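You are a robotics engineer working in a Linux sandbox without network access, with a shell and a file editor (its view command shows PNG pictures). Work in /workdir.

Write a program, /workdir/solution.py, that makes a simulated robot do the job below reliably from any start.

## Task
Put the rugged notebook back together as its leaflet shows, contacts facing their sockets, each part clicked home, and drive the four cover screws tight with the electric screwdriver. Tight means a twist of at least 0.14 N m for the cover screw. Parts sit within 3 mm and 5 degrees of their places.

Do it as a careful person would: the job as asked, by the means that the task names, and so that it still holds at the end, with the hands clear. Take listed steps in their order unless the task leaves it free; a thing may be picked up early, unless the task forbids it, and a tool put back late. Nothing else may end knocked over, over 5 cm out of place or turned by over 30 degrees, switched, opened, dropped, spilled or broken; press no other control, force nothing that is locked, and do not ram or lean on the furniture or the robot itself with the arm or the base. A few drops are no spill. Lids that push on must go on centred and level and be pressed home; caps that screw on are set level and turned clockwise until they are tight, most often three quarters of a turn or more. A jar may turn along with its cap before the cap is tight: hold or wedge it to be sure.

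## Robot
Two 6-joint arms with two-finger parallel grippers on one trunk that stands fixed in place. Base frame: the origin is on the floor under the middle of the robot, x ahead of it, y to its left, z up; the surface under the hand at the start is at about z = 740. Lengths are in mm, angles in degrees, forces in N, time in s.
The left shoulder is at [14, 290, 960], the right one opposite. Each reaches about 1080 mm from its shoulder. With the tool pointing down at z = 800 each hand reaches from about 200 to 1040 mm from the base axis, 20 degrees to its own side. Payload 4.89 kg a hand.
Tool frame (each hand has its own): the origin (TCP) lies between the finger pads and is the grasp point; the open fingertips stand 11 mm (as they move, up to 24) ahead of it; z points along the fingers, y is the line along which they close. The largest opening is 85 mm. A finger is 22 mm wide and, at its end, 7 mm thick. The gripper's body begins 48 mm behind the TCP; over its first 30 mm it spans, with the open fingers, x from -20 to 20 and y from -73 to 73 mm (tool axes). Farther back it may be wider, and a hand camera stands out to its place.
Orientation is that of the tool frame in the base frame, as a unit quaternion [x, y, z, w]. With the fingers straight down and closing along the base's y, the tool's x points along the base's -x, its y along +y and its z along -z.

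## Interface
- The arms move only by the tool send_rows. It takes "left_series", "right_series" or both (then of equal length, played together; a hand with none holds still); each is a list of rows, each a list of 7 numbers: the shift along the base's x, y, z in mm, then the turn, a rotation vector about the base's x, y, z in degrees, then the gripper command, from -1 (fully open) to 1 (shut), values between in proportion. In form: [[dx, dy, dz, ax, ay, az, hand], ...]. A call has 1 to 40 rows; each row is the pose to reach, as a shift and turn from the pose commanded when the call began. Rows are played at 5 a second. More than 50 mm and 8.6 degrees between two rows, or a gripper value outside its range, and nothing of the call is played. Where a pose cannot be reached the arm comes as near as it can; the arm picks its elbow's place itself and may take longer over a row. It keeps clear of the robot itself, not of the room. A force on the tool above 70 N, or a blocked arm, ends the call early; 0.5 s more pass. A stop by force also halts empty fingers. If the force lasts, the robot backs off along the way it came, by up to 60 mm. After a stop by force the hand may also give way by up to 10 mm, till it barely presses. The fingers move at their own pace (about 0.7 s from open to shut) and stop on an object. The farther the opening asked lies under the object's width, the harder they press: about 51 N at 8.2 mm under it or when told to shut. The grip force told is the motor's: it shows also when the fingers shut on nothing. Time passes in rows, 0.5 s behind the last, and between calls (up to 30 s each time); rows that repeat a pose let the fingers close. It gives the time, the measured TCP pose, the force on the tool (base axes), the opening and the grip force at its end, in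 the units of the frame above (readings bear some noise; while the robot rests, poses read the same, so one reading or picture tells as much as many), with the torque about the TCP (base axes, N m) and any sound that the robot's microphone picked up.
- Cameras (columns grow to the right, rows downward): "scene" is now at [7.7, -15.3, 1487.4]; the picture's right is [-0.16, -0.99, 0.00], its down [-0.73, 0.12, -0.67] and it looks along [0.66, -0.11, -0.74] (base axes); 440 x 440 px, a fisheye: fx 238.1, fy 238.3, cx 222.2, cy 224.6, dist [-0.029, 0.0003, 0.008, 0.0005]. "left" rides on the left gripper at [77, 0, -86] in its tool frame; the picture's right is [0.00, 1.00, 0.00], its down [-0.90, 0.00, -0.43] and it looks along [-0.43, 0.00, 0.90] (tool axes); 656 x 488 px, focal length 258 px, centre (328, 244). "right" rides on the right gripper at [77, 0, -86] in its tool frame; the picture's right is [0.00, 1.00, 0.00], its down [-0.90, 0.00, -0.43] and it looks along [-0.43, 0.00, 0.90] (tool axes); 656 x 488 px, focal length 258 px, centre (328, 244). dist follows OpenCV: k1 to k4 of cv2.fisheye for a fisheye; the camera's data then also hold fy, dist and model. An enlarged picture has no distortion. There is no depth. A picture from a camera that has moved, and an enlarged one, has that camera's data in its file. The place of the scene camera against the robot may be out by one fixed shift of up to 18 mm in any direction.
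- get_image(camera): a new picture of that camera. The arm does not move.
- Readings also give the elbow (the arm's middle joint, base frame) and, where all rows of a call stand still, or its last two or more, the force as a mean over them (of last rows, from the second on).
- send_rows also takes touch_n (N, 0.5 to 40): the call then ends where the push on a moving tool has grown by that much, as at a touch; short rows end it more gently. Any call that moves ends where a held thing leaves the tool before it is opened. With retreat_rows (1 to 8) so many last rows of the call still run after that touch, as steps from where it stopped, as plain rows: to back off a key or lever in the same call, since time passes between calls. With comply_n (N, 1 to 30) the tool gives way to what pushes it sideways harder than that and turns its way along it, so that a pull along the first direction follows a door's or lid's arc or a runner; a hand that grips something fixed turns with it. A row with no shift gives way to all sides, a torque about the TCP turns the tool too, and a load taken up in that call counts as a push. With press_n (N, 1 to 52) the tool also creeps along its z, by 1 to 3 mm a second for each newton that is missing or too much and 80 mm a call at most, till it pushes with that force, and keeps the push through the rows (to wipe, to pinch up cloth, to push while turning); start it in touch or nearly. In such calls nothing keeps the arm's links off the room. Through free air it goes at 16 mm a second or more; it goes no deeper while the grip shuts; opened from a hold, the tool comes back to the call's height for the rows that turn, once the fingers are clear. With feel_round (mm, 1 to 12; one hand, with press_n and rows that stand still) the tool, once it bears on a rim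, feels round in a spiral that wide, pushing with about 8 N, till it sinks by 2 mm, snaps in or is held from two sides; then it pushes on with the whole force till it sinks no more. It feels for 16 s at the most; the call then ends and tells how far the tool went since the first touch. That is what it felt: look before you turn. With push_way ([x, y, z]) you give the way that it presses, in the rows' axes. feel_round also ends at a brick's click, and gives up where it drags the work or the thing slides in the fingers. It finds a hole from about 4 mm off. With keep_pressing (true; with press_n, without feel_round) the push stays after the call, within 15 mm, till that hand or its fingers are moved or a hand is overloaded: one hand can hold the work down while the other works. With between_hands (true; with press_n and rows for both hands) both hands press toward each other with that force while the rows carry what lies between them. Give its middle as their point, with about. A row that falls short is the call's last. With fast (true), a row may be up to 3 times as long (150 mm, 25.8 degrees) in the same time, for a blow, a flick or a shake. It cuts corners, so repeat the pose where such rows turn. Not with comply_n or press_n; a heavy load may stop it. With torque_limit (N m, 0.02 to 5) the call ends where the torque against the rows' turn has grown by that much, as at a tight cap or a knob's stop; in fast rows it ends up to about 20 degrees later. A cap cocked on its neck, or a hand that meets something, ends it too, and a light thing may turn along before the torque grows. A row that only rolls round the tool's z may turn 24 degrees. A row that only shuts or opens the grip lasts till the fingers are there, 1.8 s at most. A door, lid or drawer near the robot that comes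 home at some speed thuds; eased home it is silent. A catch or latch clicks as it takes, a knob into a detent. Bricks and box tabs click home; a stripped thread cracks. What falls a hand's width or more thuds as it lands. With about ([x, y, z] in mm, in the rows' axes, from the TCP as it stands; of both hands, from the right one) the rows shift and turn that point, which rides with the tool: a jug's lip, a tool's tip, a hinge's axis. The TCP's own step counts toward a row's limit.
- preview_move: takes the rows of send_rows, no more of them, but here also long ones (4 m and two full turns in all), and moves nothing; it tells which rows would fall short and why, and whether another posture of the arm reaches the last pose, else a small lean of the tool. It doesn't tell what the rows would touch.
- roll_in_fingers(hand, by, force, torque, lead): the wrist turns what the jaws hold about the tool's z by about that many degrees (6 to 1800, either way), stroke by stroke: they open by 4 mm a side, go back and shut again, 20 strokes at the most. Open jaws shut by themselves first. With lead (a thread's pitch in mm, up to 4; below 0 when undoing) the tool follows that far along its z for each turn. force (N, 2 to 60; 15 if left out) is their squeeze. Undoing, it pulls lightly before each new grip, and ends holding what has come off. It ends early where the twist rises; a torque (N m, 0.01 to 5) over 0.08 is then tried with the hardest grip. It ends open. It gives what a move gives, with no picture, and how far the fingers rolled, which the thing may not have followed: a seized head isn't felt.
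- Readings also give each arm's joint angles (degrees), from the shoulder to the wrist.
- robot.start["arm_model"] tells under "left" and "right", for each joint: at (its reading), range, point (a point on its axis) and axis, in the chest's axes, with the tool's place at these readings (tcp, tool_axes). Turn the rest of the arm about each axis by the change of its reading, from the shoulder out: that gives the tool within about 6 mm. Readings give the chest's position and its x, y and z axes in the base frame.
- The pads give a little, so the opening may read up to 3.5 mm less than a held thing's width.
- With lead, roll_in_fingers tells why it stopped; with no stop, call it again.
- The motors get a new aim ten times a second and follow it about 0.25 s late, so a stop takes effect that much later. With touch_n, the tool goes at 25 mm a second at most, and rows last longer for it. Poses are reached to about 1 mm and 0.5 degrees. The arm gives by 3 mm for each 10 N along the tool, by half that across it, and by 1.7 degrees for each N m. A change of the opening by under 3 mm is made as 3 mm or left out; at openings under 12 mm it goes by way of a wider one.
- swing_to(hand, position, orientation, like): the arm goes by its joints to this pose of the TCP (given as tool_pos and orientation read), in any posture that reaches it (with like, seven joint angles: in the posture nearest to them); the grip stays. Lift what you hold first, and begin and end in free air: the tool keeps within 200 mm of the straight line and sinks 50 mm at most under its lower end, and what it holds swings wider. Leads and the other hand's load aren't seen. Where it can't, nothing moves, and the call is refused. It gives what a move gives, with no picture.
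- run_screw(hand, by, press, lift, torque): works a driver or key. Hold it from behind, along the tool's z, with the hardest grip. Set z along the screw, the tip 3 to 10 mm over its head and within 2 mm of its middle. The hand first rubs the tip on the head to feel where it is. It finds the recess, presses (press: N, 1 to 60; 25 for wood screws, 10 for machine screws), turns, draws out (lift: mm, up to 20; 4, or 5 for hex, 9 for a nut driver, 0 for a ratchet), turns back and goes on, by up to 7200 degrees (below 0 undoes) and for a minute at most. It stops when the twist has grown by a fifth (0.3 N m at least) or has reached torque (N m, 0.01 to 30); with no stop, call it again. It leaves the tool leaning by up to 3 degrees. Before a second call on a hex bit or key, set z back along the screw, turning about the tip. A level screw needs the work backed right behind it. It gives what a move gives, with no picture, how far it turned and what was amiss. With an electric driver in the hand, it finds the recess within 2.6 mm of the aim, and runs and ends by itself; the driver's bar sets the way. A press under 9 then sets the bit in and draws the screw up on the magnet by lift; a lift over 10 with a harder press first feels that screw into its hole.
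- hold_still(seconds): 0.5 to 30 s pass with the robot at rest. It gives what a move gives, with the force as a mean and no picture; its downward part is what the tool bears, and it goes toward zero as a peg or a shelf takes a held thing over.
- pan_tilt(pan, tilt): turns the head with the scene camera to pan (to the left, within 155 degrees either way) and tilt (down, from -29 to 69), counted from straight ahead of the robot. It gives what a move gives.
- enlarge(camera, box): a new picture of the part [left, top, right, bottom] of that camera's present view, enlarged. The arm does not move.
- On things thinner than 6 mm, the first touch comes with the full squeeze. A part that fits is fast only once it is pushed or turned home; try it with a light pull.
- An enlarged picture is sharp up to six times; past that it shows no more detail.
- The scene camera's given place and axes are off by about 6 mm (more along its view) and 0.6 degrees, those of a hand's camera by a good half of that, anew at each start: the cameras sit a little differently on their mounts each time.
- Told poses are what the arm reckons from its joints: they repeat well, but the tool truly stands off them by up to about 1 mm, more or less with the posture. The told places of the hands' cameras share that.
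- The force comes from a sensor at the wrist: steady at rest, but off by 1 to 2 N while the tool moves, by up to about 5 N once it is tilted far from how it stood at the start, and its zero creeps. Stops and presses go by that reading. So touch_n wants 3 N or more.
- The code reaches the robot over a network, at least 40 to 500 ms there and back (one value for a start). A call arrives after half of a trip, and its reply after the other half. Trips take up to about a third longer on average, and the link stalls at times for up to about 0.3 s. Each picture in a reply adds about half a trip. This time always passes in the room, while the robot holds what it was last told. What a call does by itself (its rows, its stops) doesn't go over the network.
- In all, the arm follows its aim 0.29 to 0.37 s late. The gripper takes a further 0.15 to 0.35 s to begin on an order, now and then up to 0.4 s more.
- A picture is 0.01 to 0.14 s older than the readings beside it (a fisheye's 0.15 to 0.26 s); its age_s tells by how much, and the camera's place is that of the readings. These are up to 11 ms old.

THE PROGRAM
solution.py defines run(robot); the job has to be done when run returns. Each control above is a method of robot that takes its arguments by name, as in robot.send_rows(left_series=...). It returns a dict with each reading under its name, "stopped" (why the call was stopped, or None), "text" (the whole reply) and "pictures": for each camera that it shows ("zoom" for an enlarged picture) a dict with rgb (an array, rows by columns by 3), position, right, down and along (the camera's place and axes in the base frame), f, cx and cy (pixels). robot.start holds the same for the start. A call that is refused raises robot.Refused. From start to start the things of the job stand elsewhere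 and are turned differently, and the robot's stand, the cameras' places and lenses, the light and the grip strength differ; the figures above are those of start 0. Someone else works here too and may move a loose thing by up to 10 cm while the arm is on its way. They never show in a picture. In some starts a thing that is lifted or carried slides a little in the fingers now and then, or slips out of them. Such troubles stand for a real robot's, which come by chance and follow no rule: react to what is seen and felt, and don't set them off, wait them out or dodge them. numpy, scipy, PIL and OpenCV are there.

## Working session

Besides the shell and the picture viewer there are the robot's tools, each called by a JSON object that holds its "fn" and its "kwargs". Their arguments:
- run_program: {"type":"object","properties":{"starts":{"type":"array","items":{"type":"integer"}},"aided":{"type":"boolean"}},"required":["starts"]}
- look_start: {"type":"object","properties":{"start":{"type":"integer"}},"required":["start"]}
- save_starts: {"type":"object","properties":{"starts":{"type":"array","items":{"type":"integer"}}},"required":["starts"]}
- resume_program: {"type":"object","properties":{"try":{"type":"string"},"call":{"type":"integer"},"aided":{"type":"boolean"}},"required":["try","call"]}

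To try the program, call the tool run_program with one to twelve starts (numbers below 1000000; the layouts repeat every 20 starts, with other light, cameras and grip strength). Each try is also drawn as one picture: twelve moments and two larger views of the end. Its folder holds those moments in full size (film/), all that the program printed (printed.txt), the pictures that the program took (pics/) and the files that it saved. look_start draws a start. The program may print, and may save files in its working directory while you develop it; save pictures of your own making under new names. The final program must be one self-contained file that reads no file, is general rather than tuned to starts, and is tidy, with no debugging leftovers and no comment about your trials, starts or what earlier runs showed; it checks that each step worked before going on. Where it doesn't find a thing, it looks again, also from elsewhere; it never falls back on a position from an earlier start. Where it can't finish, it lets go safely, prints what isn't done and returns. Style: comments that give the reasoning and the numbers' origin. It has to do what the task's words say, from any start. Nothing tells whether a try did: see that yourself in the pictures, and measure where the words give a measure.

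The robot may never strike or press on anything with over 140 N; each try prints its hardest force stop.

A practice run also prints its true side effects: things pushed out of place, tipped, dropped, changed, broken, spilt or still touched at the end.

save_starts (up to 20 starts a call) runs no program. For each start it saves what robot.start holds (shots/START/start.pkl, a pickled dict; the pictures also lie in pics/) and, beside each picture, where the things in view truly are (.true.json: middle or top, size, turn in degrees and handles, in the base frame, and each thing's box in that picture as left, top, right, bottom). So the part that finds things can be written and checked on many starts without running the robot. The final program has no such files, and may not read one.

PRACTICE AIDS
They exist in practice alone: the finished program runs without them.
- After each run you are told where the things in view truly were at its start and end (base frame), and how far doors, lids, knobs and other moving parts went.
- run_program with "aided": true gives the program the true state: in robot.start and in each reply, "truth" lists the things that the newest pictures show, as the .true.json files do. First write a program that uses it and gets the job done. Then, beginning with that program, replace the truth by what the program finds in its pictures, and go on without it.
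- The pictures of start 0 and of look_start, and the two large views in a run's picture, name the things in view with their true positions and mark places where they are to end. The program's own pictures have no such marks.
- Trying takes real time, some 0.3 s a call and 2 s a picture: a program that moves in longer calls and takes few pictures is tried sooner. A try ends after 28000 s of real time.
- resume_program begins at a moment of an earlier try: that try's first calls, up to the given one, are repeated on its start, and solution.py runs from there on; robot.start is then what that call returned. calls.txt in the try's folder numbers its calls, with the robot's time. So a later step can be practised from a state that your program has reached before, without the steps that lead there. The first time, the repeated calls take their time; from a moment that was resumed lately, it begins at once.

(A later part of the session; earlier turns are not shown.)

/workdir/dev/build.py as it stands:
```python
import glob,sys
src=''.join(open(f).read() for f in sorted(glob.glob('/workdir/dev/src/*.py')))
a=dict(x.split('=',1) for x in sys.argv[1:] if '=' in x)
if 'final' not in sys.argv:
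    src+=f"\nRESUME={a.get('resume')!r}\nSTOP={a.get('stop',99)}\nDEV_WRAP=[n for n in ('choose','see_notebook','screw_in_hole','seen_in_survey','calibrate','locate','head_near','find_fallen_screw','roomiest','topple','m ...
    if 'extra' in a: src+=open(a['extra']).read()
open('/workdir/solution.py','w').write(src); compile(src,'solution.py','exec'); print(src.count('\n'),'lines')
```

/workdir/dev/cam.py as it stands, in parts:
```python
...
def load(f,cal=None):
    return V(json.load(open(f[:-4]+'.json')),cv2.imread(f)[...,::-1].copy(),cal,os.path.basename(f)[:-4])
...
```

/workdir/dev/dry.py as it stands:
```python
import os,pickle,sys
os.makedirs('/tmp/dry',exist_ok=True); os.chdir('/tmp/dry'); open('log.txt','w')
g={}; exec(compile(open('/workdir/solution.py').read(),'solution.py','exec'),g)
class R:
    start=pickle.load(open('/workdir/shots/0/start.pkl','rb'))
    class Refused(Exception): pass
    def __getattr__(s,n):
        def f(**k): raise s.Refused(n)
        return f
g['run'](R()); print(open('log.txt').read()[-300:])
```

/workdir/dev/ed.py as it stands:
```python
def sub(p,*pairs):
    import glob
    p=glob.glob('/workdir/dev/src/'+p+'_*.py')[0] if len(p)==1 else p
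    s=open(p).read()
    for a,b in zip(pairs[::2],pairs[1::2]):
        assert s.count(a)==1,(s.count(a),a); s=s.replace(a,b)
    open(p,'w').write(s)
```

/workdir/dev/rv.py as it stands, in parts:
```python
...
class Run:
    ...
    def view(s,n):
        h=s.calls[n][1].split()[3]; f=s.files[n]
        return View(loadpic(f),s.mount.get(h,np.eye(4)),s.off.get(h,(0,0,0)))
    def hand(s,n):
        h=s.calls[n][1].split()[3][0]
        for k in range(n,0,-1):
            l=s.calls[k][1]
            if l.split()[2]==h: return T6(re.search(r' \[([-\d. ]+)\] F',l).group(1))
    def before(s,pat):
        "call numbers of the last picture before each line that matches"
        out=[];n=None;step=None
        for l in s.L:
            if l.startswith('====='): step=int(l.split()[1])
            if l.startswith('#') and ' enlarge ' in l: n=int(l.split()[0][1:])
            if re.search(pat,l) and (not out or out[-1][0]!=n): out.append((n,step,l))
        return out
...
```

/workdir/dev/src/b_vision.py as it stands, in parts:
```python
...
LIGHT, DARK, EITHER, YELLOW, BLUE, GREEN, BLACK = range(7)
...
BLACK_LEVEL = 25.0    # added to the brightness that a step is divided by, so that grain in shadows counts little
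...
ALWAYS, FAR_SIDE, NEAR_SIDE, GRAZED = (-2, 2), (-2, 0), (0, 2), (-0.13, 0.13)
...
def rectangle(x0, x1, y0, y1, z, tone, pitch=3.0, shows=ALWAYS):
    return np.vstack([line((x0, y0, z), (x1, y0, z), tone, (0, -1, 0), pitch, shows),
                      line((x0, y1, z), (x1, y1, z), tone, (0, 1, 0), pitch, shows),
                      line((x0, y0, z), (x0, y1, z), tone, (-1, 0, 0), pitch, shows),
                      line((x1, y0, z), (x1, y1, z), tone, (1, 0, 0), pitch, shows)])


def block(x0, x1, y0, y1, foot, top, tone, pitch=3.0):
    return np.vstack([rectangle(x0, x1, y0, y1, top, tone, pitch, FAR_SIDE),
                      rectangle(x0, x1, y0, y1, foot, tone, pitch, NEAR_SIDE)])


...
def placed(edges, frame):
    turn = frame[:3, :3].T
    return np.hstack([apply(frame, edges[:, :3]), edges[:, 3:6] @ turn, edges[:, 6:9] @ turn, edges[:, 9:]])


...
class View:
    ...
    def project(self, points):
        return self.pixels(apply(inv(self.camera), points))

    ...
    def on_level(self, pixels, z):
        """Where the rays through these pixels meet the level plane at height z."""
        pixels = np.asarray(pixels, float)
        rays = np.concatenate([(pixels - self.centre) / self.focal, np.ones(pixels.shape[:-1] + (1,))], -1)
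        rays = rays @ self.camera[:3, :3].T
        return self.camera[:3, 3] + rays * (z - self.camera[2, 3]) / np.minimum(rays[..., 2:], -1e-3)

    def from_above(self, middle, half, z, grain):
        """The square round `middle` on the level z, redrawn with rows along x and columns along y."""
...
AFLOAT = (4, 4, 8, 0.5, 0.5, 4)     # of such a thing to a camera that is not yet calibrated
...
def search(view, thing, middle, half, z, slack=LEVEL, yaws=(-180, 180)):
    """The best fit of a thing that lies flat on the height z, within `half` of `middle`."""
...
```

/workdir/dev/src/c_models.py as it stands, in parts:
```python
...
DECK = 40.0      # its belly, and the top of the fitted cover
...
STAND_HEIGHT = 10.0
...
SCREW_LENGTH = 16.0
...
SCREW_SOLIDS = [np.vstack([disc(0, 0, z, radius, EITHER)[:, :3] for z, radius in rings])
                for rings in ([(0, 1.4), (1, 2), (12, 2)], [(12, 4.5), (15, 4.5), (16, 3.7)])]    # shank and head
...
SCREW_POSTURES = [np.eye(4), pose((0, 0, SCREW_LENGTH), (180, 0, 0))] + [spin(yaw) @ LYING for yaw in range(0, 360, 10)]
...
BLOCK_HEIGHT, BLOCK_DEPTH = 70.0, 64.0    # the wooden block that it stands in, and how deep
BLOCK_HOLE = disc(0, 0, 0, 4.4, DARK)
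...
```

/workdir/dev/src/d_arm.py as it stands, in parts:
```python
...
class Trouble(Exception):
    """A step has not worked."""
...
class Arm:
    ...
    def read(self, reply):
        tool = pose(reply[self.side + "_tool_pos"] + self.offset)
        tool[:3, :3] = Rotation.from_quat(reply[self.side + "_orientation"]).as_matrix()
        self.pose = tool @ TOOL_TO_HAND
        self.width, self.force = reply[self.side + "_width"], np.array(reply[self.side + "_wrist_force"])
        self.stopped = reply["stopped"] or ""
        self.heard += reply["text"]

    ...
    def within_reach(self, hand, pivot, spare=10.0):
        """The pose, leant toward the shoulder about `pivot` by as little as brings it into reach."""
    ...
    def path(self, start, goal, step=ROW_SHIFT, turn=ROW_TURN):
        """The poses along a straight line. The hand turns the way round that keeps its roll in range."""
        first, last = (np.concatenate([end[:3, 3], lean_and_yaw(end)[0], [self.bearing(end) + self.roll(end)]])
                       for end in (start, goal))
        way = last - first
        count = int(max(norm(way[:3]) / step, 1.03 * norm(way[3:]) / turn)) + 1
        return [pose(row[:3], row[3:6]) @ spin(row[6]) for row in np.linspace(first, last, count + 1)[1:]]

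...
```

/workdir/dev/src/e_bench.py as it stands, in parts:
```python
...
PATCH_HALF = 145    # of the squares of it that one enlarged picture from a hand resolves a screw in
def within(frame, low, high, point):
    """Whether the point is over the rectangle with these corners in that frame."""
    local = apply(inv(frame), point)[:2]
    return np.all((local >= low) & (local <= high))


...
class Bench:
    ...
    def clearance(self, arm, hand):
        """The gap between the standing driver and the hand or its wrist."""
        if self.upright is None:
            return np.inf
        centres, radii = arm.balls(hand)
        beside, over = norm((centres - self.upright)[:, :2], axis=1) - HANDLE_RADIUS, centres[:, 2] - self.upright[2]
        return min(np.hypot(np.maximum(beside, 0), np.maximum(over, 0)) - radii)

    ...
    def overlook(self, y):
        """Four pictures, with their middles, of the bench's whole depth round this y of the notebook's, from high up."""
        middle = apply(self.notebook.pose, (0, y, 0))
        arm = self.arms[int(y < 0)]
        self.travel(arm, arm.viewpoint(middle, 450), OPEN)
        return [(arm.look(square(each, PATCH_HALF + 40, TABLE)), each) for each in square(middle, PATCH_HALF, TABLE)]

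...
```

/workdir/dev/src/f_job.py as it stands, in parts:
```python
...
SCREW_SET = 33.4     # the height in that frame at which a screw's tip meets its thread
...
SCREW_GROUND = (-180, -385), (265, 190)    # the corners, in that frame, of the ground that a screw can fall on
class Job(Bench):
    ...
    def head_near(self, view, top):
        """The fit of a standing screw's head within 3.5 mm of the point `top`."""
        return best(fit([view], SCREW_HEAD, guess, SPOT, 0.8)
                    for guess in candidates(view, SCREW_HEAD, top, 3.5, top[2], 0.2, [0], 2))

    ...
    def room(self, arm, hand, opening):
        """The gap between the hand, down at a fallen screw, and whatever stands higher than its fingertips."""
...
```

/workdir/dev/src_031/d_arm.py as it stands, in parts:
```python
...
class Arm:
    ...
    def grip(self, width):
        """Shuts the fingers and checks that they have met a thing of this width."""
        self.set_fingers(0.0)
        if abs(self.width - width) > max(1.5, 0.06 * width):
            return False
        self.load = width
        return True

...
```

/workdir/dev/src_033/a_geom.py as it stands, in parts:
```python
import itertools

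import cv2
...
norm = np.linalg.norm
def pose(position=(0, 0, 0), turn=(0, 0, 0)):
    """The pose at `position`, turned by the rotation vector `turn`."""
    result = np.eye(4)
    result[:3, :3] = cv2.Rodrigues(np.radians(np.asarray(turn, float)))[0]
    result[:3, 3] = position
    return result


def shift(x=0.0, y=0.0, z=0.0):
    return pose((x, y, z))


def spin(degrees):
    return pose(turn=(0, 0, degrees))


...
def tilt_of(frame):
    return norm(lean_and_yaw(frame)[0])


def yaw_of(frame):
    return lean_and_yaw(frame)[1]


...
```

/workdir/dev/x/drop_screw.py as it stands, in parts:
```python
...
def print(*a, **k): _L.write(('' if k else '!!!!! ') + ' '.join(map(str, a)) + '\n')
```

View /tmp/m1.png

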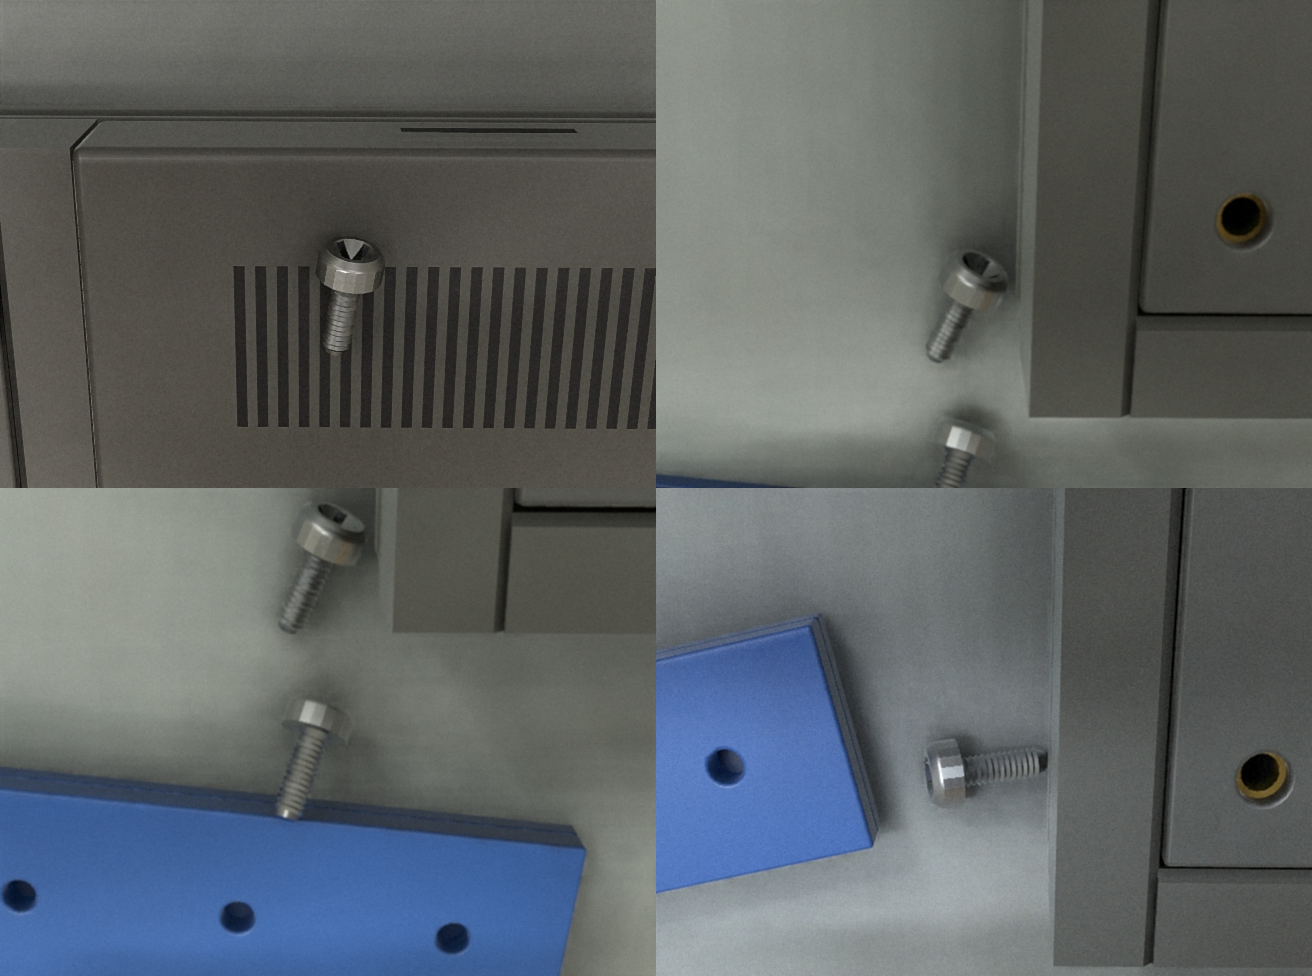

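```bash
cd /workdir/dev && cat > /tmp/ds.py <<'E'
exec(open('rv.py').read())
data=[]
for d in sorted(glob.glob('/workdir/runs/0[34]*_start*')):
    try: r=Run(os.path.basename(d))
    except Exception as e: continue
    seen=[]
    for n,(i,l) in r.calls.items():
        if ' enlarge ' not in l or 'scene' in l or n not in r.files: continue
        S=[(np.array(eval(m.group(1)),float)+0.5*np.sign(eval(m.group(1))),int(m.group(3))) for m in re.finditer(r'screw\[(.*?)\]y(-?\d+)t(\d+)',l)]
        S=[c for c,t in S if 70<t<82 and (abs(c[2]-783)<2 or abs(c[2]-743)<2)]
        if not S: continue
        try: v=r.view(n)
        except Exception: continue
        for c in S:
            dist=norm(v.camera[:3,3]-c); px=v.project(c)
            if 160<dist<200 and v.focal/dist>4 and norm(px-(328,244))<110 and all(norm(c-s)>3 for s in seen):
                seen.append(c); data.append((os.path.basename(d),n,c,yaw_of(r.N)))
print(len(data)); pickle.dump(data,open('/tmp/fallen.pkl','wb'))
E
python3 /tmp/ds.py
```

```text
81
```

```bash
cd /workdir/dev && cat > /tmp/ts.py <<'E'
exec(open('rv.py').read())
cv2.setNumThreads(1)
data=pickle.load(open('/tmp/fallen.pkl','rb'))
def d_old(grey,grain):
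    return cv2.GaussianBlur(np.abs(grey - cv2.GaussianBlur(grey, (0, 0), 0.8 / grain)), (0, 0), 0.4 / grain)
def d_eig(s):
    def f(grey,grain):
        gx,gy=cv2.Sobel(grey,cv2.CV_32F,1,0),cv2.Sobel(grey,cv2.CV_32F,0,1)
        a,b,c=(cv2.GaussianBlur(v,(0,0),s/grain) for v in (gx*gx,gx*gy,gy*gy))
        return np.sqrt(np.maximum((a+c)/2-np.hypot((a-c)/2,b),0))
    return f
V={'old':(d_old,3),'e.5':(d_eig(.5),3),'e.8':(d_eig(.8),3),'e.5k2':(d_eig(.5),1.5)}
if len(sys.argv)>1: V={k:V[k] for k in sys.argv[1:]}
def ms(view, solids, postures, middle, half, fn, k):
    grain, border = 0.15, 20
    drawn, seen, ground = view.from_above(middle, half + border, middle[2], grain)
    grey = np.log(drawn.mean(2) + BLACK_LEVEL)
    detail = fn(grey,grain)
    detail = np.float32(seen * detail / (detail + k * np.median(detail) + 1e-6))
    eye, centre, found = view.camera[:3, 3] - middle, round(border / grain), []
    for posture in postures:
        inside = np.zeros((2 * centre + 1,) * 2, np.float32)
        for points in (apply(posture, solid) for solid in solids):
            flat = eye[:2] + (points[:, :2] - eye[:2]) * eye[2] / (eye[2] - points[:, 2:])
            cv2.fillConvexPoly(inside, cv2.convexHull(np.int32(flat[:, ::-1] / grain + centre + 0.5)), 1)
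        ring = np.abs(cv2.distanceTransform(np.uint8(1 - inside), cv2.DIST_L2, 3) * grain - 2.5) < 1.5
        pattern = np.float32(inside - ring * inside.sum() / ring.sum())
        _, score, _, (column, row) = cv2.minMaxLoc(cv2.matchTemplate(detail, pattern, cv2.TM_CCORR))
        found.append((score * grain / np.sqrt(90 * inside.sum()), pose((*ground[row + centre, column + centre], middle[2])) @ posture))
    return max(found, key=lambda each: each[0])
R={}; out={k:[] for k in V}
for name,n,c,yaw in data:
    r=R.get(name) or R.setdefault(name,Run(name)); v=r.view(n); z=780 if c[2]>760 else 740
    pt=np.array([*v.on_level((328,244),z)[:2],z]); 
    if norm(pt[:2]-c[:2])>8: pt=np.array([c[0]+2,c[1]-2,z])
    for k,(fn,kk) in V.items():
        s,T=ms(v,SCREW_SOLIDS,SCREW_POSTURES,pt,10,fn,kk)
        out[k].append((s,norm((apply(T,(0,0,8))-c)[:2]),abs(T[2,2])<.5,yaw_of(T)))
for k,o in out.items():
    o=np.array(o); bad=(o[:,1]>2.5)|(o[:,2]<.5)
    print(k,'bad',bad.sum(),'med err',np.median(o[:,1]).round(2),'score good pct',np.percentile(o[~bad,0],[0,10,50]).round(2),[(data[i][0],data[i][1],round(o[i,0],2),round(o[i,1],1),int(o[i,2])) for i in np.where(bad)[0]])
E
(python3 /tmp/ts.py old e.5 > /tmp/o1 & python3 /tmp/ts.py e.8 e.5k2 > /tmp/o2; wait); cat /tmp/o1 /tmp/o2 | sed 's/np.float64//g'
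```

```text
old bad 10 med err 1.22 score good pct [0.32 0.42 0.46] [('034_start0', 112, (0.36), (4.0), 1), ('034_start0', 123, (0.43), (2.7), 1), ('034_start4', 115, (0.39), (13.2), 1), ('036_start0', 142, (0.4), (2.6), 1), ('036_start0', 199, (0.4), (2.7), 1), ('038_start1', 141, (0.36), (9.5), 1), ('047_start22', 160, (0.43), (14.2), 1), ('047_start29', 150, (0.39), (9.9), 1), ('047_start31', 147, (0.38), (17.0), 1), ('047_start32', 167, (0.3), (14.0), 1)]
e.5 bad 6 med err 1.18 score good pct [0.31 0.36 0.44] [('034_start0', 112, (0.47), (3.6), 1), ('034_start4', 115, (0.35), (13.3), 1), ('036_start0', 142, (0.49), (2.6), 1), ('036_start0', 199, (0.48), (2.7), 1), ('047_start22', 160, (0.36), (9.2), 1), ('047_start24', 143, (0.27), (3.9), 0)]
e.8 bad 5 med err 1.31 score good pct [0.29 0.36 0.43] [('034_start0', 112, (0.42), (3.6), 1), ('034_start4', 115, (0.34), (6.5), 1), ('036_start0', 142, (0.46), (2.8), 1), ('036_start0', 199, (0.45), (2.7), 1), ('047_start22', 160, (0.38), (9.3), 1)]
e.5k2 bad 5 med err 1.18 score good pct [0.26 0.32 0.38] [('034_start0', 112, (0.39), (3.6), 1), ('036_start0', 142, (0.38), (2.6), 1), ('036_start0', 199, (0.37), (2.7), 1), ('038_start5', 194, (0.33), (12.0), 1), ('047_start22', 160, (0.32), (9.2), 1)]
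```

```bash
cd /workdir/dev && python3 - <<'E'
s=open('/tmp/ts.py').read()
s=s.replace("V={'old'","def d_cv(b): return lambda grey,grain: np.sqrt(np.abs(cv2.cornerMinEigenVal(grey,b)))\nV={'cv11':(d_cv(11),2.5),'cv15':(d_cv(15),2.5),'old'")
s=s.replace("        out[k].append(","        q=pt+(22*np.cos(n),22*np.sin(n),0); neg[k].append(ms(v,SCREW_SOLIDS,SCREW_POSTURES[::3],q,4,fn,kk)[0])\n        out[k].append(")
s=s.replace("R={};","neg={k:[] for k in V}; R={};")
s+="    print('  neg',np.percentile(neg[k],[50,75,90,95,100]).round(2))\n"
open('/tmp/ts.py','w').write(s)
E
(python3 /tmp/ts.py old cv11 > /tmp/o1 & python3 /tmp/ts.py cv15 e.8 > /tmp/o2; wait); cat /tmp/o1 /tmp/o2 | sed 's/np.float64//g' | cut -c1-420; grep -h -B3 "topple" ../runs/04[0-7]*/log.txt ../runs/03[4-9]*/log.txt | grep -c find_fallen
```

```text
old bad 10 med err 1.22 score good pct [0.32 0.42 0.46] [('034_start0', 112, (0.36), (4.0), 1), ('034_start0', 123, (0.43), (2.7), 1), ('034_start4', 115, (0.39), (13.2), 1), ('036_start0', 142, (0.4), (2.6), 1), ('036_start0', 199, (0.4), (2.7), 1), ('038_start1', 141, (0.36), (9.5), 1), ('047_start22', 160, (0.43), (14.2), 1), ('047_start29', 150, (0.39), (9.9), 1), ('047_start31', 147, (0.38), (17.0), 1), ('047_st
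  neg [0.08 0.17 0.31 0.36 0.56]
cv11 bad 7 med err 1.24 score good pct [0.3  0.34 0.42] [('034_start0', 112, (0.46), (3.6), 1), ('034_start4', 115, (0.33), (13.3), 1), ('036_start0', 142, (0.46), (2.6), 1), ('036_start0', 199, (0.45), (2.9), 1), ('038_start5', 194, (0.34), (11.8), 1), ('047_start22', 160, (0.36), (9.0), 1), ('047_start24', 143, (0.26), (4.1), 0)]
  neg [0.08 0.13 0.17 0.22 0.42]
cv15 bad 6 med err 1.21 score good pct [0.32 0.36 0.44] [('034_start0', 112, (0.46), (3.6), 1), ('034_start4', 115, (0.34), (13.4), 1), ('036_start0', 142, (0.47), (2.7), 1), ('036_start0', 199, (0.46), (2.7), 1), ('047_start22', 160, (0.37), (9.2), 1), ('047_start24', 143, (0.28), (4.0), 0)]
  neg [0.08 0.13 0.17 0.22 0.44]
e.8 bad 5 med err 1.31 score good pct [0.29 0.36 0.43] [('034_start0', 112, (0.42), (3.6), 1), ('034_start4', 115, (0.34), (6.5), 1), ('036_start0', 142, (0.46), (2.8), 1), ('036_start0', 199, (0.45), (2.7), 1), ('047_start22', 160, (0.38), (9.3), 1)]
  neg [0.08 0.11 0.19 0.22 0.46]
0
```

```bash
cd /workdir/dev && sed -i "s/V={'cv11'/V={'cv19':(d_cv(19),2.5),'cv11'/" /tmp/ts.py && python3 /tmp/ts.py cv19 | sed 's/np.float64//g' | cut -c1-420; cat > /tmp/ts2.py <<'E'
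s=open('/tmp/ts.py').read().split("neg={k")[0]; exec(s)
for d in sorted(glob.glob('/workdir/runs/0[34]*_start*')):
    try: r=Run(os.path.basename(d))
    except Exception as e: continue
    seen=[]
    for n,(i,l) in r.calls.items():
        if ' enlarge ' not in l or 'scene' in l or n not in r.files: continue
        S=[(np.array(eval(m.group(1)),float),int(m.group(3))) for m in re.finditer(r'screw\[(.*?)\]y(-?\d+)t(\d+)',l)]
        S=[(c,t) for c,t in S if (t>170 or t<5) and (abs(c[2]-788)<1.5 or abs(c[2]-748)<1.5)]
        if not S: continue
        v=r.view(n)
        for c,t in S:
            dist=norm(v.camera[:3,3]-c); px=v.project(c)
            if 150<dist<200 and v.focal/dist>4 and norm(px-(328,244))<110 and all(norm(c-s)>3 for s in seen):
                seen.append(c); o=[]
                for k in ('old','cv19','e.8'):
                    sc,T=ms(v,SCREW_SOLIDS,SCREW_POSTURES,c-(2,2,8),10,*V[k]); o.append((k,round(float(sc),2),round(float(T[2,2]),1),round(float(norm((apply(T,(0,0,8))-c)[:2])),1)))
                print(os.path.basename(d),n,t,o)
E
python3 /tmp/ts2.py
```

```text
cv19 bad 6 med err 1.21 score good pct [0.33 0.37 0.44] [('034_start0', 112, (0.44), (3.6), 1), ('034_start4', 115, (0.34), (13.4), 1), ('036_start0', 142, (0.46), (2.6), 1), ('036_start0', 199, (0.44), (2.7), 1), ('047_start22', 160, (0.38), (9.2), 1), ('047_start24', 143, (0.29), (3.9), 0)]
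  neg [0.08 0.12 0.2  0.22 0.46]
034_start0 117 0 [('old', 0.49, 1.0, 2.0), ('cv19', 0.45, 1.0, 2.4), ('e.8', 0.45, 1.0, 2.4)]
034_start0 129 0 [('old', 0.44, 1.0, 0.9), ('cv19', 0.44, 1.0, 1.3), ('e.8', 0.44, 1.0, 1.2)]
034_start2 116 180 [('old', 0.48, 1.0, 2.9), ('cv19', 0.44, 1.0, 2.5), ('e.8', 0.42, 1.0, 2.3)]
034_start2 131 0 [('old', 0.49, 1.0, 1.3), ('cv19', 0.46, 1.0, 1.2), ('e.8', 0.46, 1.0, 1.2)]
034_start5 139 0 [('old', 0.42, 1.0, 1.5), ('cv19', 0.3, 1.0, 0.9), ('e.8', 0.29, 1.0, 1.0)]
034_start9 124 180 [('old', 0.42, 1.0, 3.6), ('cv19', 0.31, 1.0, 2.9), ('e.8', 0.31, 1.0, 2.7)]
036_start11 165 180 [('old', 0.49, 1.0, 2.5), ('cv19', 0.41, 1.0, 2.0), ('e.8', 0.4, 1.0, 1.9)]
037_start1 164 180 [('old', 0.39, 1.0, 3.8), ('cv19', 0.3, 1.0, 3.0), ('e.8', 0.29, 1.0, 2.9)]
037_start2 147 0 [('old', 0.47, 1.0, 0.6), ('cv19', 0.44, 1.0, 0.5), ('e.8', 0.44, 1.0, 0.7)]
037_start2 194 0 [('old', 0.53, 1.0, 0.3), ('cv19', 0.44, 1.0, 0.1), ('e.8', 0.44, 1.0, 0.1)]
038_start13 144 0 [('old', 0.37, 0.2, 6.0), ('cv19', 0.36, 1.0, 1.0), ('e.8', 0.37, 1.0, 1.1)]
038_start16 146 0 [('old', 0.42, 1.0, 1.7), ('cv19', 0.31, 1.0, 1.7), ('e.8', 0.3, 1.0, 1.7)]
047_start24 164 180 [('old', 0.49, 1.0, 2.4), ('cv19', 0.36, 1.0, 1.9), ('e.8', 0.34, 1.0, 1.8)]
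```

```bash
cd /workdir && python3 - <<'E'
import sys; sys.path.insert(0,'/workdir/dev')
from ed import sub
sub('b','''    detail = cv2.GaussianBlur(np.abs(grey - cv2.GaussianBlur(grey, (0, 0), 0.8 / grain)), (0, 0), 0.4 / grain)
    detail = np.float32(seen * detail / (detail + 3 * np.median(detail) + 1e-6))
''','''    # Detail is what varies both ways within 3 mm, so that straight seams and vent stripes do not count.
    detail = np.sqrt(np.abs(cv2.cornerMinEigenVal(grey, 19)))
    detail = np.float32(seen * detail / (detail + 2.5 * np.median(detail) + 1e-9))
''')
sub('f','''score < 0.3 or any(norm((head - middle)[:2]) < 7 for head in heads):    # a screw has 0.35 to 0.55''',
'''score < 0.25 or any(norm((head - middle)[:2]) < 7 for head in heads):    # a screw has 0.3 to 0.5''',
'''SCREW_GROUND = (-180, -385), (265, 190)    # the corners, in that frame, of the ground that a screw can fall on
''','''# A screw that falls rolls up to 100 mm; these are the corners of that ground round the holes and round the stand.
ROUND_HOLES, ROUND_STAND = ((-198, -183), (198, 183)), ((-100, -145), (100, 145))
''',
'''        spots = [spot for spot in spots if within(self.notebook.pose, *SCREW_GROUND, spot[1])]
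''','''        spots = [(plain, point) for plain, point in spots
                 if within(self.notebook.pose, *ROUND_HOLES, point) or within(self.stand.pose, *ROUND_STAND, point)]
''',
'''        # A hand on its side comes from beyond the rim, a little from behind, which keeps its wrist bent and its forearm high.
        holding = spin(-70 if tilt_of(arm.grip) > 45 else 0) @ shift(z=SCREW_SET - DECK) @ arm.grip
''','''        on_its_side = tilt_of(arm.grip) > 45
        if on_its_side and hole[1] > 0:
            raise Trouble("a hand on its side has no room over the cover")
        # Such a hand comes from beyond the rim, a little from behind, which keeps its wrist bent and its forearm high.
        holding = spin(-70 if on_its_side else 0) @ shift(z=SCREW_SET - DECK) @ arm.grip
''')
E
grep -n "SCREW_GROUND" dev/src/*; grep -h "screw stand\|^offsets" runs/039_start*/log.txt runs/041_start*/log.txt | grep -E "^offsets|locate" | awk '/^offsets/{split($0,a," N "); split(a[2],b," "); nx=b[1]; ny=b[2]; f=1} /locate/{if(f){split($0,a,"@"); split(a[2],c," "); printf "%d,%d,y%d  ", c[1]-nx, c[2]-ny, c[6]; f=0}}'
```

```text
162,-137,y-6  166,-117,y14  186,-165,y-4  161,-227,y2  91,-261,y0  124,-217,y2  183,-145,y-9  256,-105,y-179  171,-210,y-174  168,-155,y-14  200,-172,y145  171,-210,y-174  162,-138,y-6  190,-219,y163  180,-220,y-162  162,-137,y174  166,-117,y-165  251,-160,y175  201,-203,y30  185,-165,y-4  180,-198,y-170  115,-192,y-167  187,-195,y0  
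```

```bash
cd /workdir && python3 dev/build.py final && awk 'length>120{print FILENAME":"FNR":"length": "$0}' dev/src/*.py; python3 -m pyflakes solution.py 2>&1 | head; python3 - <<'E'
import ast,re
s=open('/workdir/solution.py').read(); t=ast.parse(s)
names=[n.name for n in ast.walk(t) if isinstance(n,(ast.FunctionDef,ast.ClassDef))]+[x.id for n in t.body if isinstance(n,ast.Assign) for tg in n.targets for x in ast.walk(tg) if isinstance(x,ast.Name)]
print([n for n in names if len(re.findall(r'\b'+n+r'\b',s))<2])
print([a for a in set(re.findall(r'self\.(\w+)',s)) if len(re.findall(r'\.'+a+r'\b',s))<2 and a not in names])
E
```

```text
1491 lines
dev/src/b_vision.py:81:121:     """A picture with its camera's pose; `mount` corrects the told pose in the camera's frame, `offset` in the base's."""
dev/src/b_vision.py:288:121:     (old, seen, _), (new, also_seen, ground) = (view.from_above(middle, half + 15, z, grain) for view in (before, after))
dev/src/c_models.py:14:122: HOLES = [(-98, 83), (98, 83), (98, -83), (-98, -83)]    # the brass nuts that take the screws; the last two are at its rim
dev/src/c_models.py:56:126: STAND_EDGES = np.vstack([rectangle(-15, 15, -61, 61, STAND_HEIGHT, BLUE), rectangle(-15, 15, -61, 61, 0, BLUE, 3, NEAR_SIDE)])
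dev/src/c_models.py:68:121: # It is then taken with the fingertips just off the ground, its head 6 mm from the pads' edge so that the tip stands out.
dev/src/c_models.py:80:125: BLOCK_EDGES = np.vstack([block(-35, 35, -52.5, 52.5, 0, BLOCK_HEIGHT, YELLOW, 8), placed(BLOCK_HOLE, shift(z=BLOCK_HEIGHT))])
dev/src/d_arm.py:13:122: # The hand as balls (x, y, z, radius): fingers, both knuckles, body and camera; and the radii of the wrist's three joints.
dev/src/d_arm.py:184:124:         self.grip[:3, 3] -= self.grip[:3, 1] * ((self.grip[:3, 3] - grip[:3, 3]) @ self.grip[:3, 1])    # the pads centre it
dev/src/e_bench.py:13:121: # The clear ground round the notebook, in its frame. The hands keep to it: beyond stand the leaflet and other jobs' gear.
dev/src/e_bench.py:55:124:         """Up to the way's height, across and down. Where the driver is in the way, round the robot's side of it or over it.
dev/src/e_bench.py:64:121:             gaps = [self.clearance(arm, hand) for leg in zip(route, route[1:]) for hand in [leg[0]] + arm.path(*leg, 15)]
dev/src/e_bench.py:90:121:         return min(self.arms, key=lambda arm: max(750, norm(point - arm.shoulder)) + 0.01 * norm(point - arm.aim[:3, 3]))
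dev/src/e_bench.py:132:121:         """Four pictures, with their middles, of the bench's whole depth round this y of the notebook's, from high up."""
dev/src/e_bench.py:164:122:             # A nut is seen to 0.3 mm from 250 mm off. The notebook lies flat; a camera is out by some mm and 0.5 degrees.
dev/src/e_bench.py:229:122:             fits = [search(view, thing, middle, PATCH_HALF + 10, thing.rest, AFLOAT) for view, middle in self.overlook(y)]
dev/src/f_job.py:198:124:         """What a fallen screw may lie on or against, as a frame, two corners and a height each; the two wide tops first."""
dev/src/f_job.py:220:123:                 outline = np.mgrid[-1:1:5j, -1:1:9j, :1].reshape(3, -1).T * (11 + rise / 16, opening / 2 + 7 + rise / 2, 0)
dev/src/f_job.py:243:121:             head = self.head_near(view, view.on_level(view.project(apply(screw, (0, 0, 14))), point[2] + 14) + (0, 0, 2))
dev/src/f_job.py:254:123:         return arm, max(hands, key=lambda hand: min(self.room(arm, hand, opening), 5) - norm(hand[:2, 3] - point[:2]) // 5)
dev/src/f_job.py:257:121:         """Pinches the screw at this point in whatever way there is room for, and lays it on a bare part of the cover."""
dev/src/f_job.py:315:122:         self.screw.pose = pose(head.position - (0, 0, SCREW_LENGTH), (0, 0, yaw_of(grip)))    # it is round: face the hand
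dev/src/f_job.py:366:126:         return [arm.within_reach(standing @ shift(z=lift) @ arm.grip, mouth, 1) for lift in np.arange(0, BLOCK_DEPTH + 17, 4)]
python3.13: No module named pyflakes
[]
[]
```

```bash
cd /workdir && python3 - <<'E'
import sys; sys.path.insert(0,'/workdir/dev')
from ed import sub
sub('a','import itertools\n','''"""Puts the rugged notebook back together and screws its base cover down.

The leaflet's order is: memory module, hard disk, battery, optical drive, base cover, four screws.
The head's camera tells roughly where things lie; the hands' cameras, calibrated on the notebook's
brass nuts, tell it to some tenths of a mm; the last few mm of every approach are felt. Each step is
checked by sound or sight, and begun anew with a fresh look if anything has slipped or been moved.
"""
import itertools
''')
sub('b','''"""A picture with its camera's pose; `mount` corrects the told pose in the camera's frame, `offset` in the base's."""''',
'''"""A picture with its camera's pose, which `mount` corrects in the camera's frame and `offset` in the base's."""''',
'''    (old, seen, _), (new, also_seen, ground) = (view.from_above(middle, half + 15, z, grain) for view in (before, after))
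''','''    old, seen, _ = before.from_above(middle, half + 15, z, grain)
    new, also_seen, ground = after.from_above(middle, half + 15, z, grain)
''')
sub('c','''HOLES = [(-98, 83), (98, 83), (98, -83), (-98, -83)]    # the brass nuts that take the screws; the last two are at its rim
''','''HOLES = [(-98, 83), (98, 83), (98, -83), (-98, -83)]    # the screws' brass nuts; the last two are at its rim
''',
'''STAND_EDGES = np.vstack([rectangle(-15, 15, -61, 61, STAND_HEIGHT, BLUE), rectangle(-15, 15, -61, 61, 0, BLUE, 3, NEAR_SIDE)])
''','''STAND_EDGES = np.vstack([rectangle(-15, 15, -61, 61, STAND_HEIGHT, BLUE),
                         rectangle(-15, 15, -61, 61, 0, BLUE, 3, NEAR_SIDE)])
''',
'''# It is then taken with the fingertips just off the ground, its head 6 mm from the pads' edge so that the tip stands out.''',
'''# It is then taken with the fingertips just off the ground, its head 6 mm from the pads' edge so that the tip juts out.''',
'''BLOCK_EDGES = np.vstack([block(-35, 35, -52.5, 52.5, 0, BLOCK_HEIGHT, YELLOW, 8), placed(BLOCK_HOLE, shift(z=BLOCK_HEIGHT))])
''','''BLOCK_EDGES = np.vstack([block(-35, 35, -52.5, 52.5, 0, BLOCK_HEIGHT, YELLOW, 8),
                         placed(BLOCK_HOLE, shift(z=BLOCK_HEIGHT))])
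''')
sub('d','''# The hand as balls (x, y, z, radius): fingers, both knuckles, body and camera; and the radii of the wrist's three joints.''',
'''# The hand as balls (x, y, z, radius): fingers, both knuckles, body and camera; and the radii of the wrist's joints.''',
'''        self.grip[:3, 3] -= self.grip[:3, 1] * ((self.grip[:3, 3] - grip[:3, 3]) @ self.grip[:3, 1])    # the pads centre it
''','''        across = self.grip[:3, 1]    # the pads centre the piece this way as they shut
        self.grip[:3, 3] -= across * ((self.grip[:3, 3] - grip[:3, 3]) @ across)
''')
sub('e','''# The clear ground round the notebook, in its frame. The hands keep to it: beyond stand the leaflet and other jobs' gear.''',
'''# The clear ground round the notebook, in its frame. The hands keep to it: beyond stand the leaflet and other gear.''',
'''        """Up to the way's height, across and down. Where the driver is in the way, round the robot's side of it or over it.
''','''        """Up to the way's height, across and down; round the robot's side of the driver, or over it, if need be.
''',
'''            gaps = [self.clearance(arm, hand) for leg in zip(route, route[1:]) for hand in [leg[0]] + arm.path(*leg, 15)]
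''','''            gaps = [self.clearance(arm, hand)
                    for start, end in zip(route, route[1:]) for hand in [start] + arm.path(start, end, 15)]
''',
'''        return min(self.arms, key=lambda arm: max(750, norm(point - arm.shoulder)) + 0.01 * norm(point - arm.aim[:3, 3]))
''','''        return min(self.arms,
                   key=lambda arm: max(750, norm(point - arm.shoulder)) + 0.01 * norm(point - arm.aim[:3, 3]))
''',
'''"""Four pictures, with their middles, of the bench's whole depth round this y of the notebook's, from high up."""''',
'''"""Four pictures from high up, with their middles, of the bench's depth round this y of the notebook's."""''',
'''            # A nut is seen to 0.3 mm from 250 mm off. The notebook lies flat; a camera is out by some mm and 0.5 degrees.
''','''            # A nut is seen to 0.3 mm from 250 mm off. The notebook lies flat, and a hand's camera
            # is out by some mm and half a degree.
''',
'''            fits = [search(view, thing, middle, PATCH_HALF + 10, thing.rest, AFLOAT) for view, middle in self.overlook(y)]
''','''            fits = [search(view, thing, middle, PATCH_HALF + 10, thing.rest, AFLOAT)
                    for view, middle in self.overlook(y)]
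''')
sub('f','''"""What a fallen screw may lie on or against, as a frame, two corners and a height each; the two wide tops first."""''',
'''"""What a fallen screw may lie on (the first two) or against, as a frame, two corners and a height each."""''',
'''                outline = np.mgrid[-1:1:5j, -1:1:9j, :1].reshape(3, -1).T * (11 + rise / 16, opening / 2 + 7 + rise / 2, 0)
''','''                half = (11 + rise / 16, opening / 2 + 7 + rise / 2, 0)
                outline = np.mgrid[-1:1:5j, -1:1:9j, :1].reshape(3, -1).T * half
''',
'''            head = self.head_near(view, view.on_level(view.project(apply(screw, (0, 0, 14))), point[2] + 14) + (0, 0, 2))
''','''            top = view.on_level(view.project(apply(screw, (0, 0, 14))), point[2] + 14) + (0, 0, 2)
            head = self.head_near(view, top)
''',
'''        return arm, max(hands, key=lambda hand: min(self.room(arm, hand, opening), 5) - norm(hand[:2, 3] - point[:2]) // 5)
''','''        # 5 mm of room is plenty; with that, a hand that is centred on the point is the better one.
        merits = [min(self.room(arm, hand, opening), 5) - norm(hand[:2, 3] - point[:2]) // 5 for hand in hands]
        return arm, hands[np.argmax(merits)]
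''',
'''"""Pinches the screw at this point in whatever way there is room for, and lays it on a bare part of the cover."""''',
'''"""Pinches the screw at this point in any way there is room for, and lays it on a bare part of the cover."""''',
'''        self.screw.pose = pose(head.position - (0, 0, SCREW_LENGTH), (0, 0, yaw_of(grip)))    # it is round: face the hand
''','''        # It is round, so its frame may as well face the hand.
        self.screw.pose = pose(head.position - (0, 0, SCREW_LENGTH), (0, 0, yaw_of(grip)))
''',
'''        return [arm.within_reach(standing @ shift(z=lift) @ arm.grip, mouth, 1) for lift in np.arange(0, BLOCK_DEPTH + 17, 4)]
''','''        return [arm.within_reach(standing @ shift(z=lift) @ arm.grip, mouth, 1)
                for lift in np.arange(0, BLOCK_DEPTH + 17, 4)]
''')
E
awk 'length>120{print FILENAME":"FNR":"length": "$0}' dev/src/*.py; python3 dev/build.py && python3 dev/dry.py
```

```text
1609 lines
Trouble in finding the notebook and the screwdriver: pan_tilt.
Trouble in finding the notebook and the screwdriver: pan_tilt.
Trouble in finding the notebook and the screwdriver: pan_tilt.
Trouble in finding the notebook and the screwdriver: pan_tilt.
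Trouble in finding the notebook and the screwdriver: pan_tilt.
Trouble in finding the notebook and the screwdriver: pan_tilt.
Trouble in finding the notebook and the screwdriver: pan_tilt.
Trouble in finding the notebook and the screwdriver: pan_tilt.
Trouble in withdrawing: send_rows.
Trouble in withdrawing: send_rows.
Not done: finding the notebook and the screwdriver; fitting the memory module; fitting the hard disk; fitting the battery; fitting the optical drive; fitting the base cover; setting screw 1 in its hole; setting screw 2 in its hole; setting screw 3 in its hole; setting screw 4 in its hole; driving the screws and putting the screwdriver back.
ory module; fitting the hard disk; fitting the battery; fitting the optical drive; fitting the base cover; setting screw 1 in its hole; setting screw 2 in its hole; setting screw 3 in its hole; setting screw 4 in its hole; driving the screws and putting the screwdriver back.
END t 0 cpu 0.434510283
```

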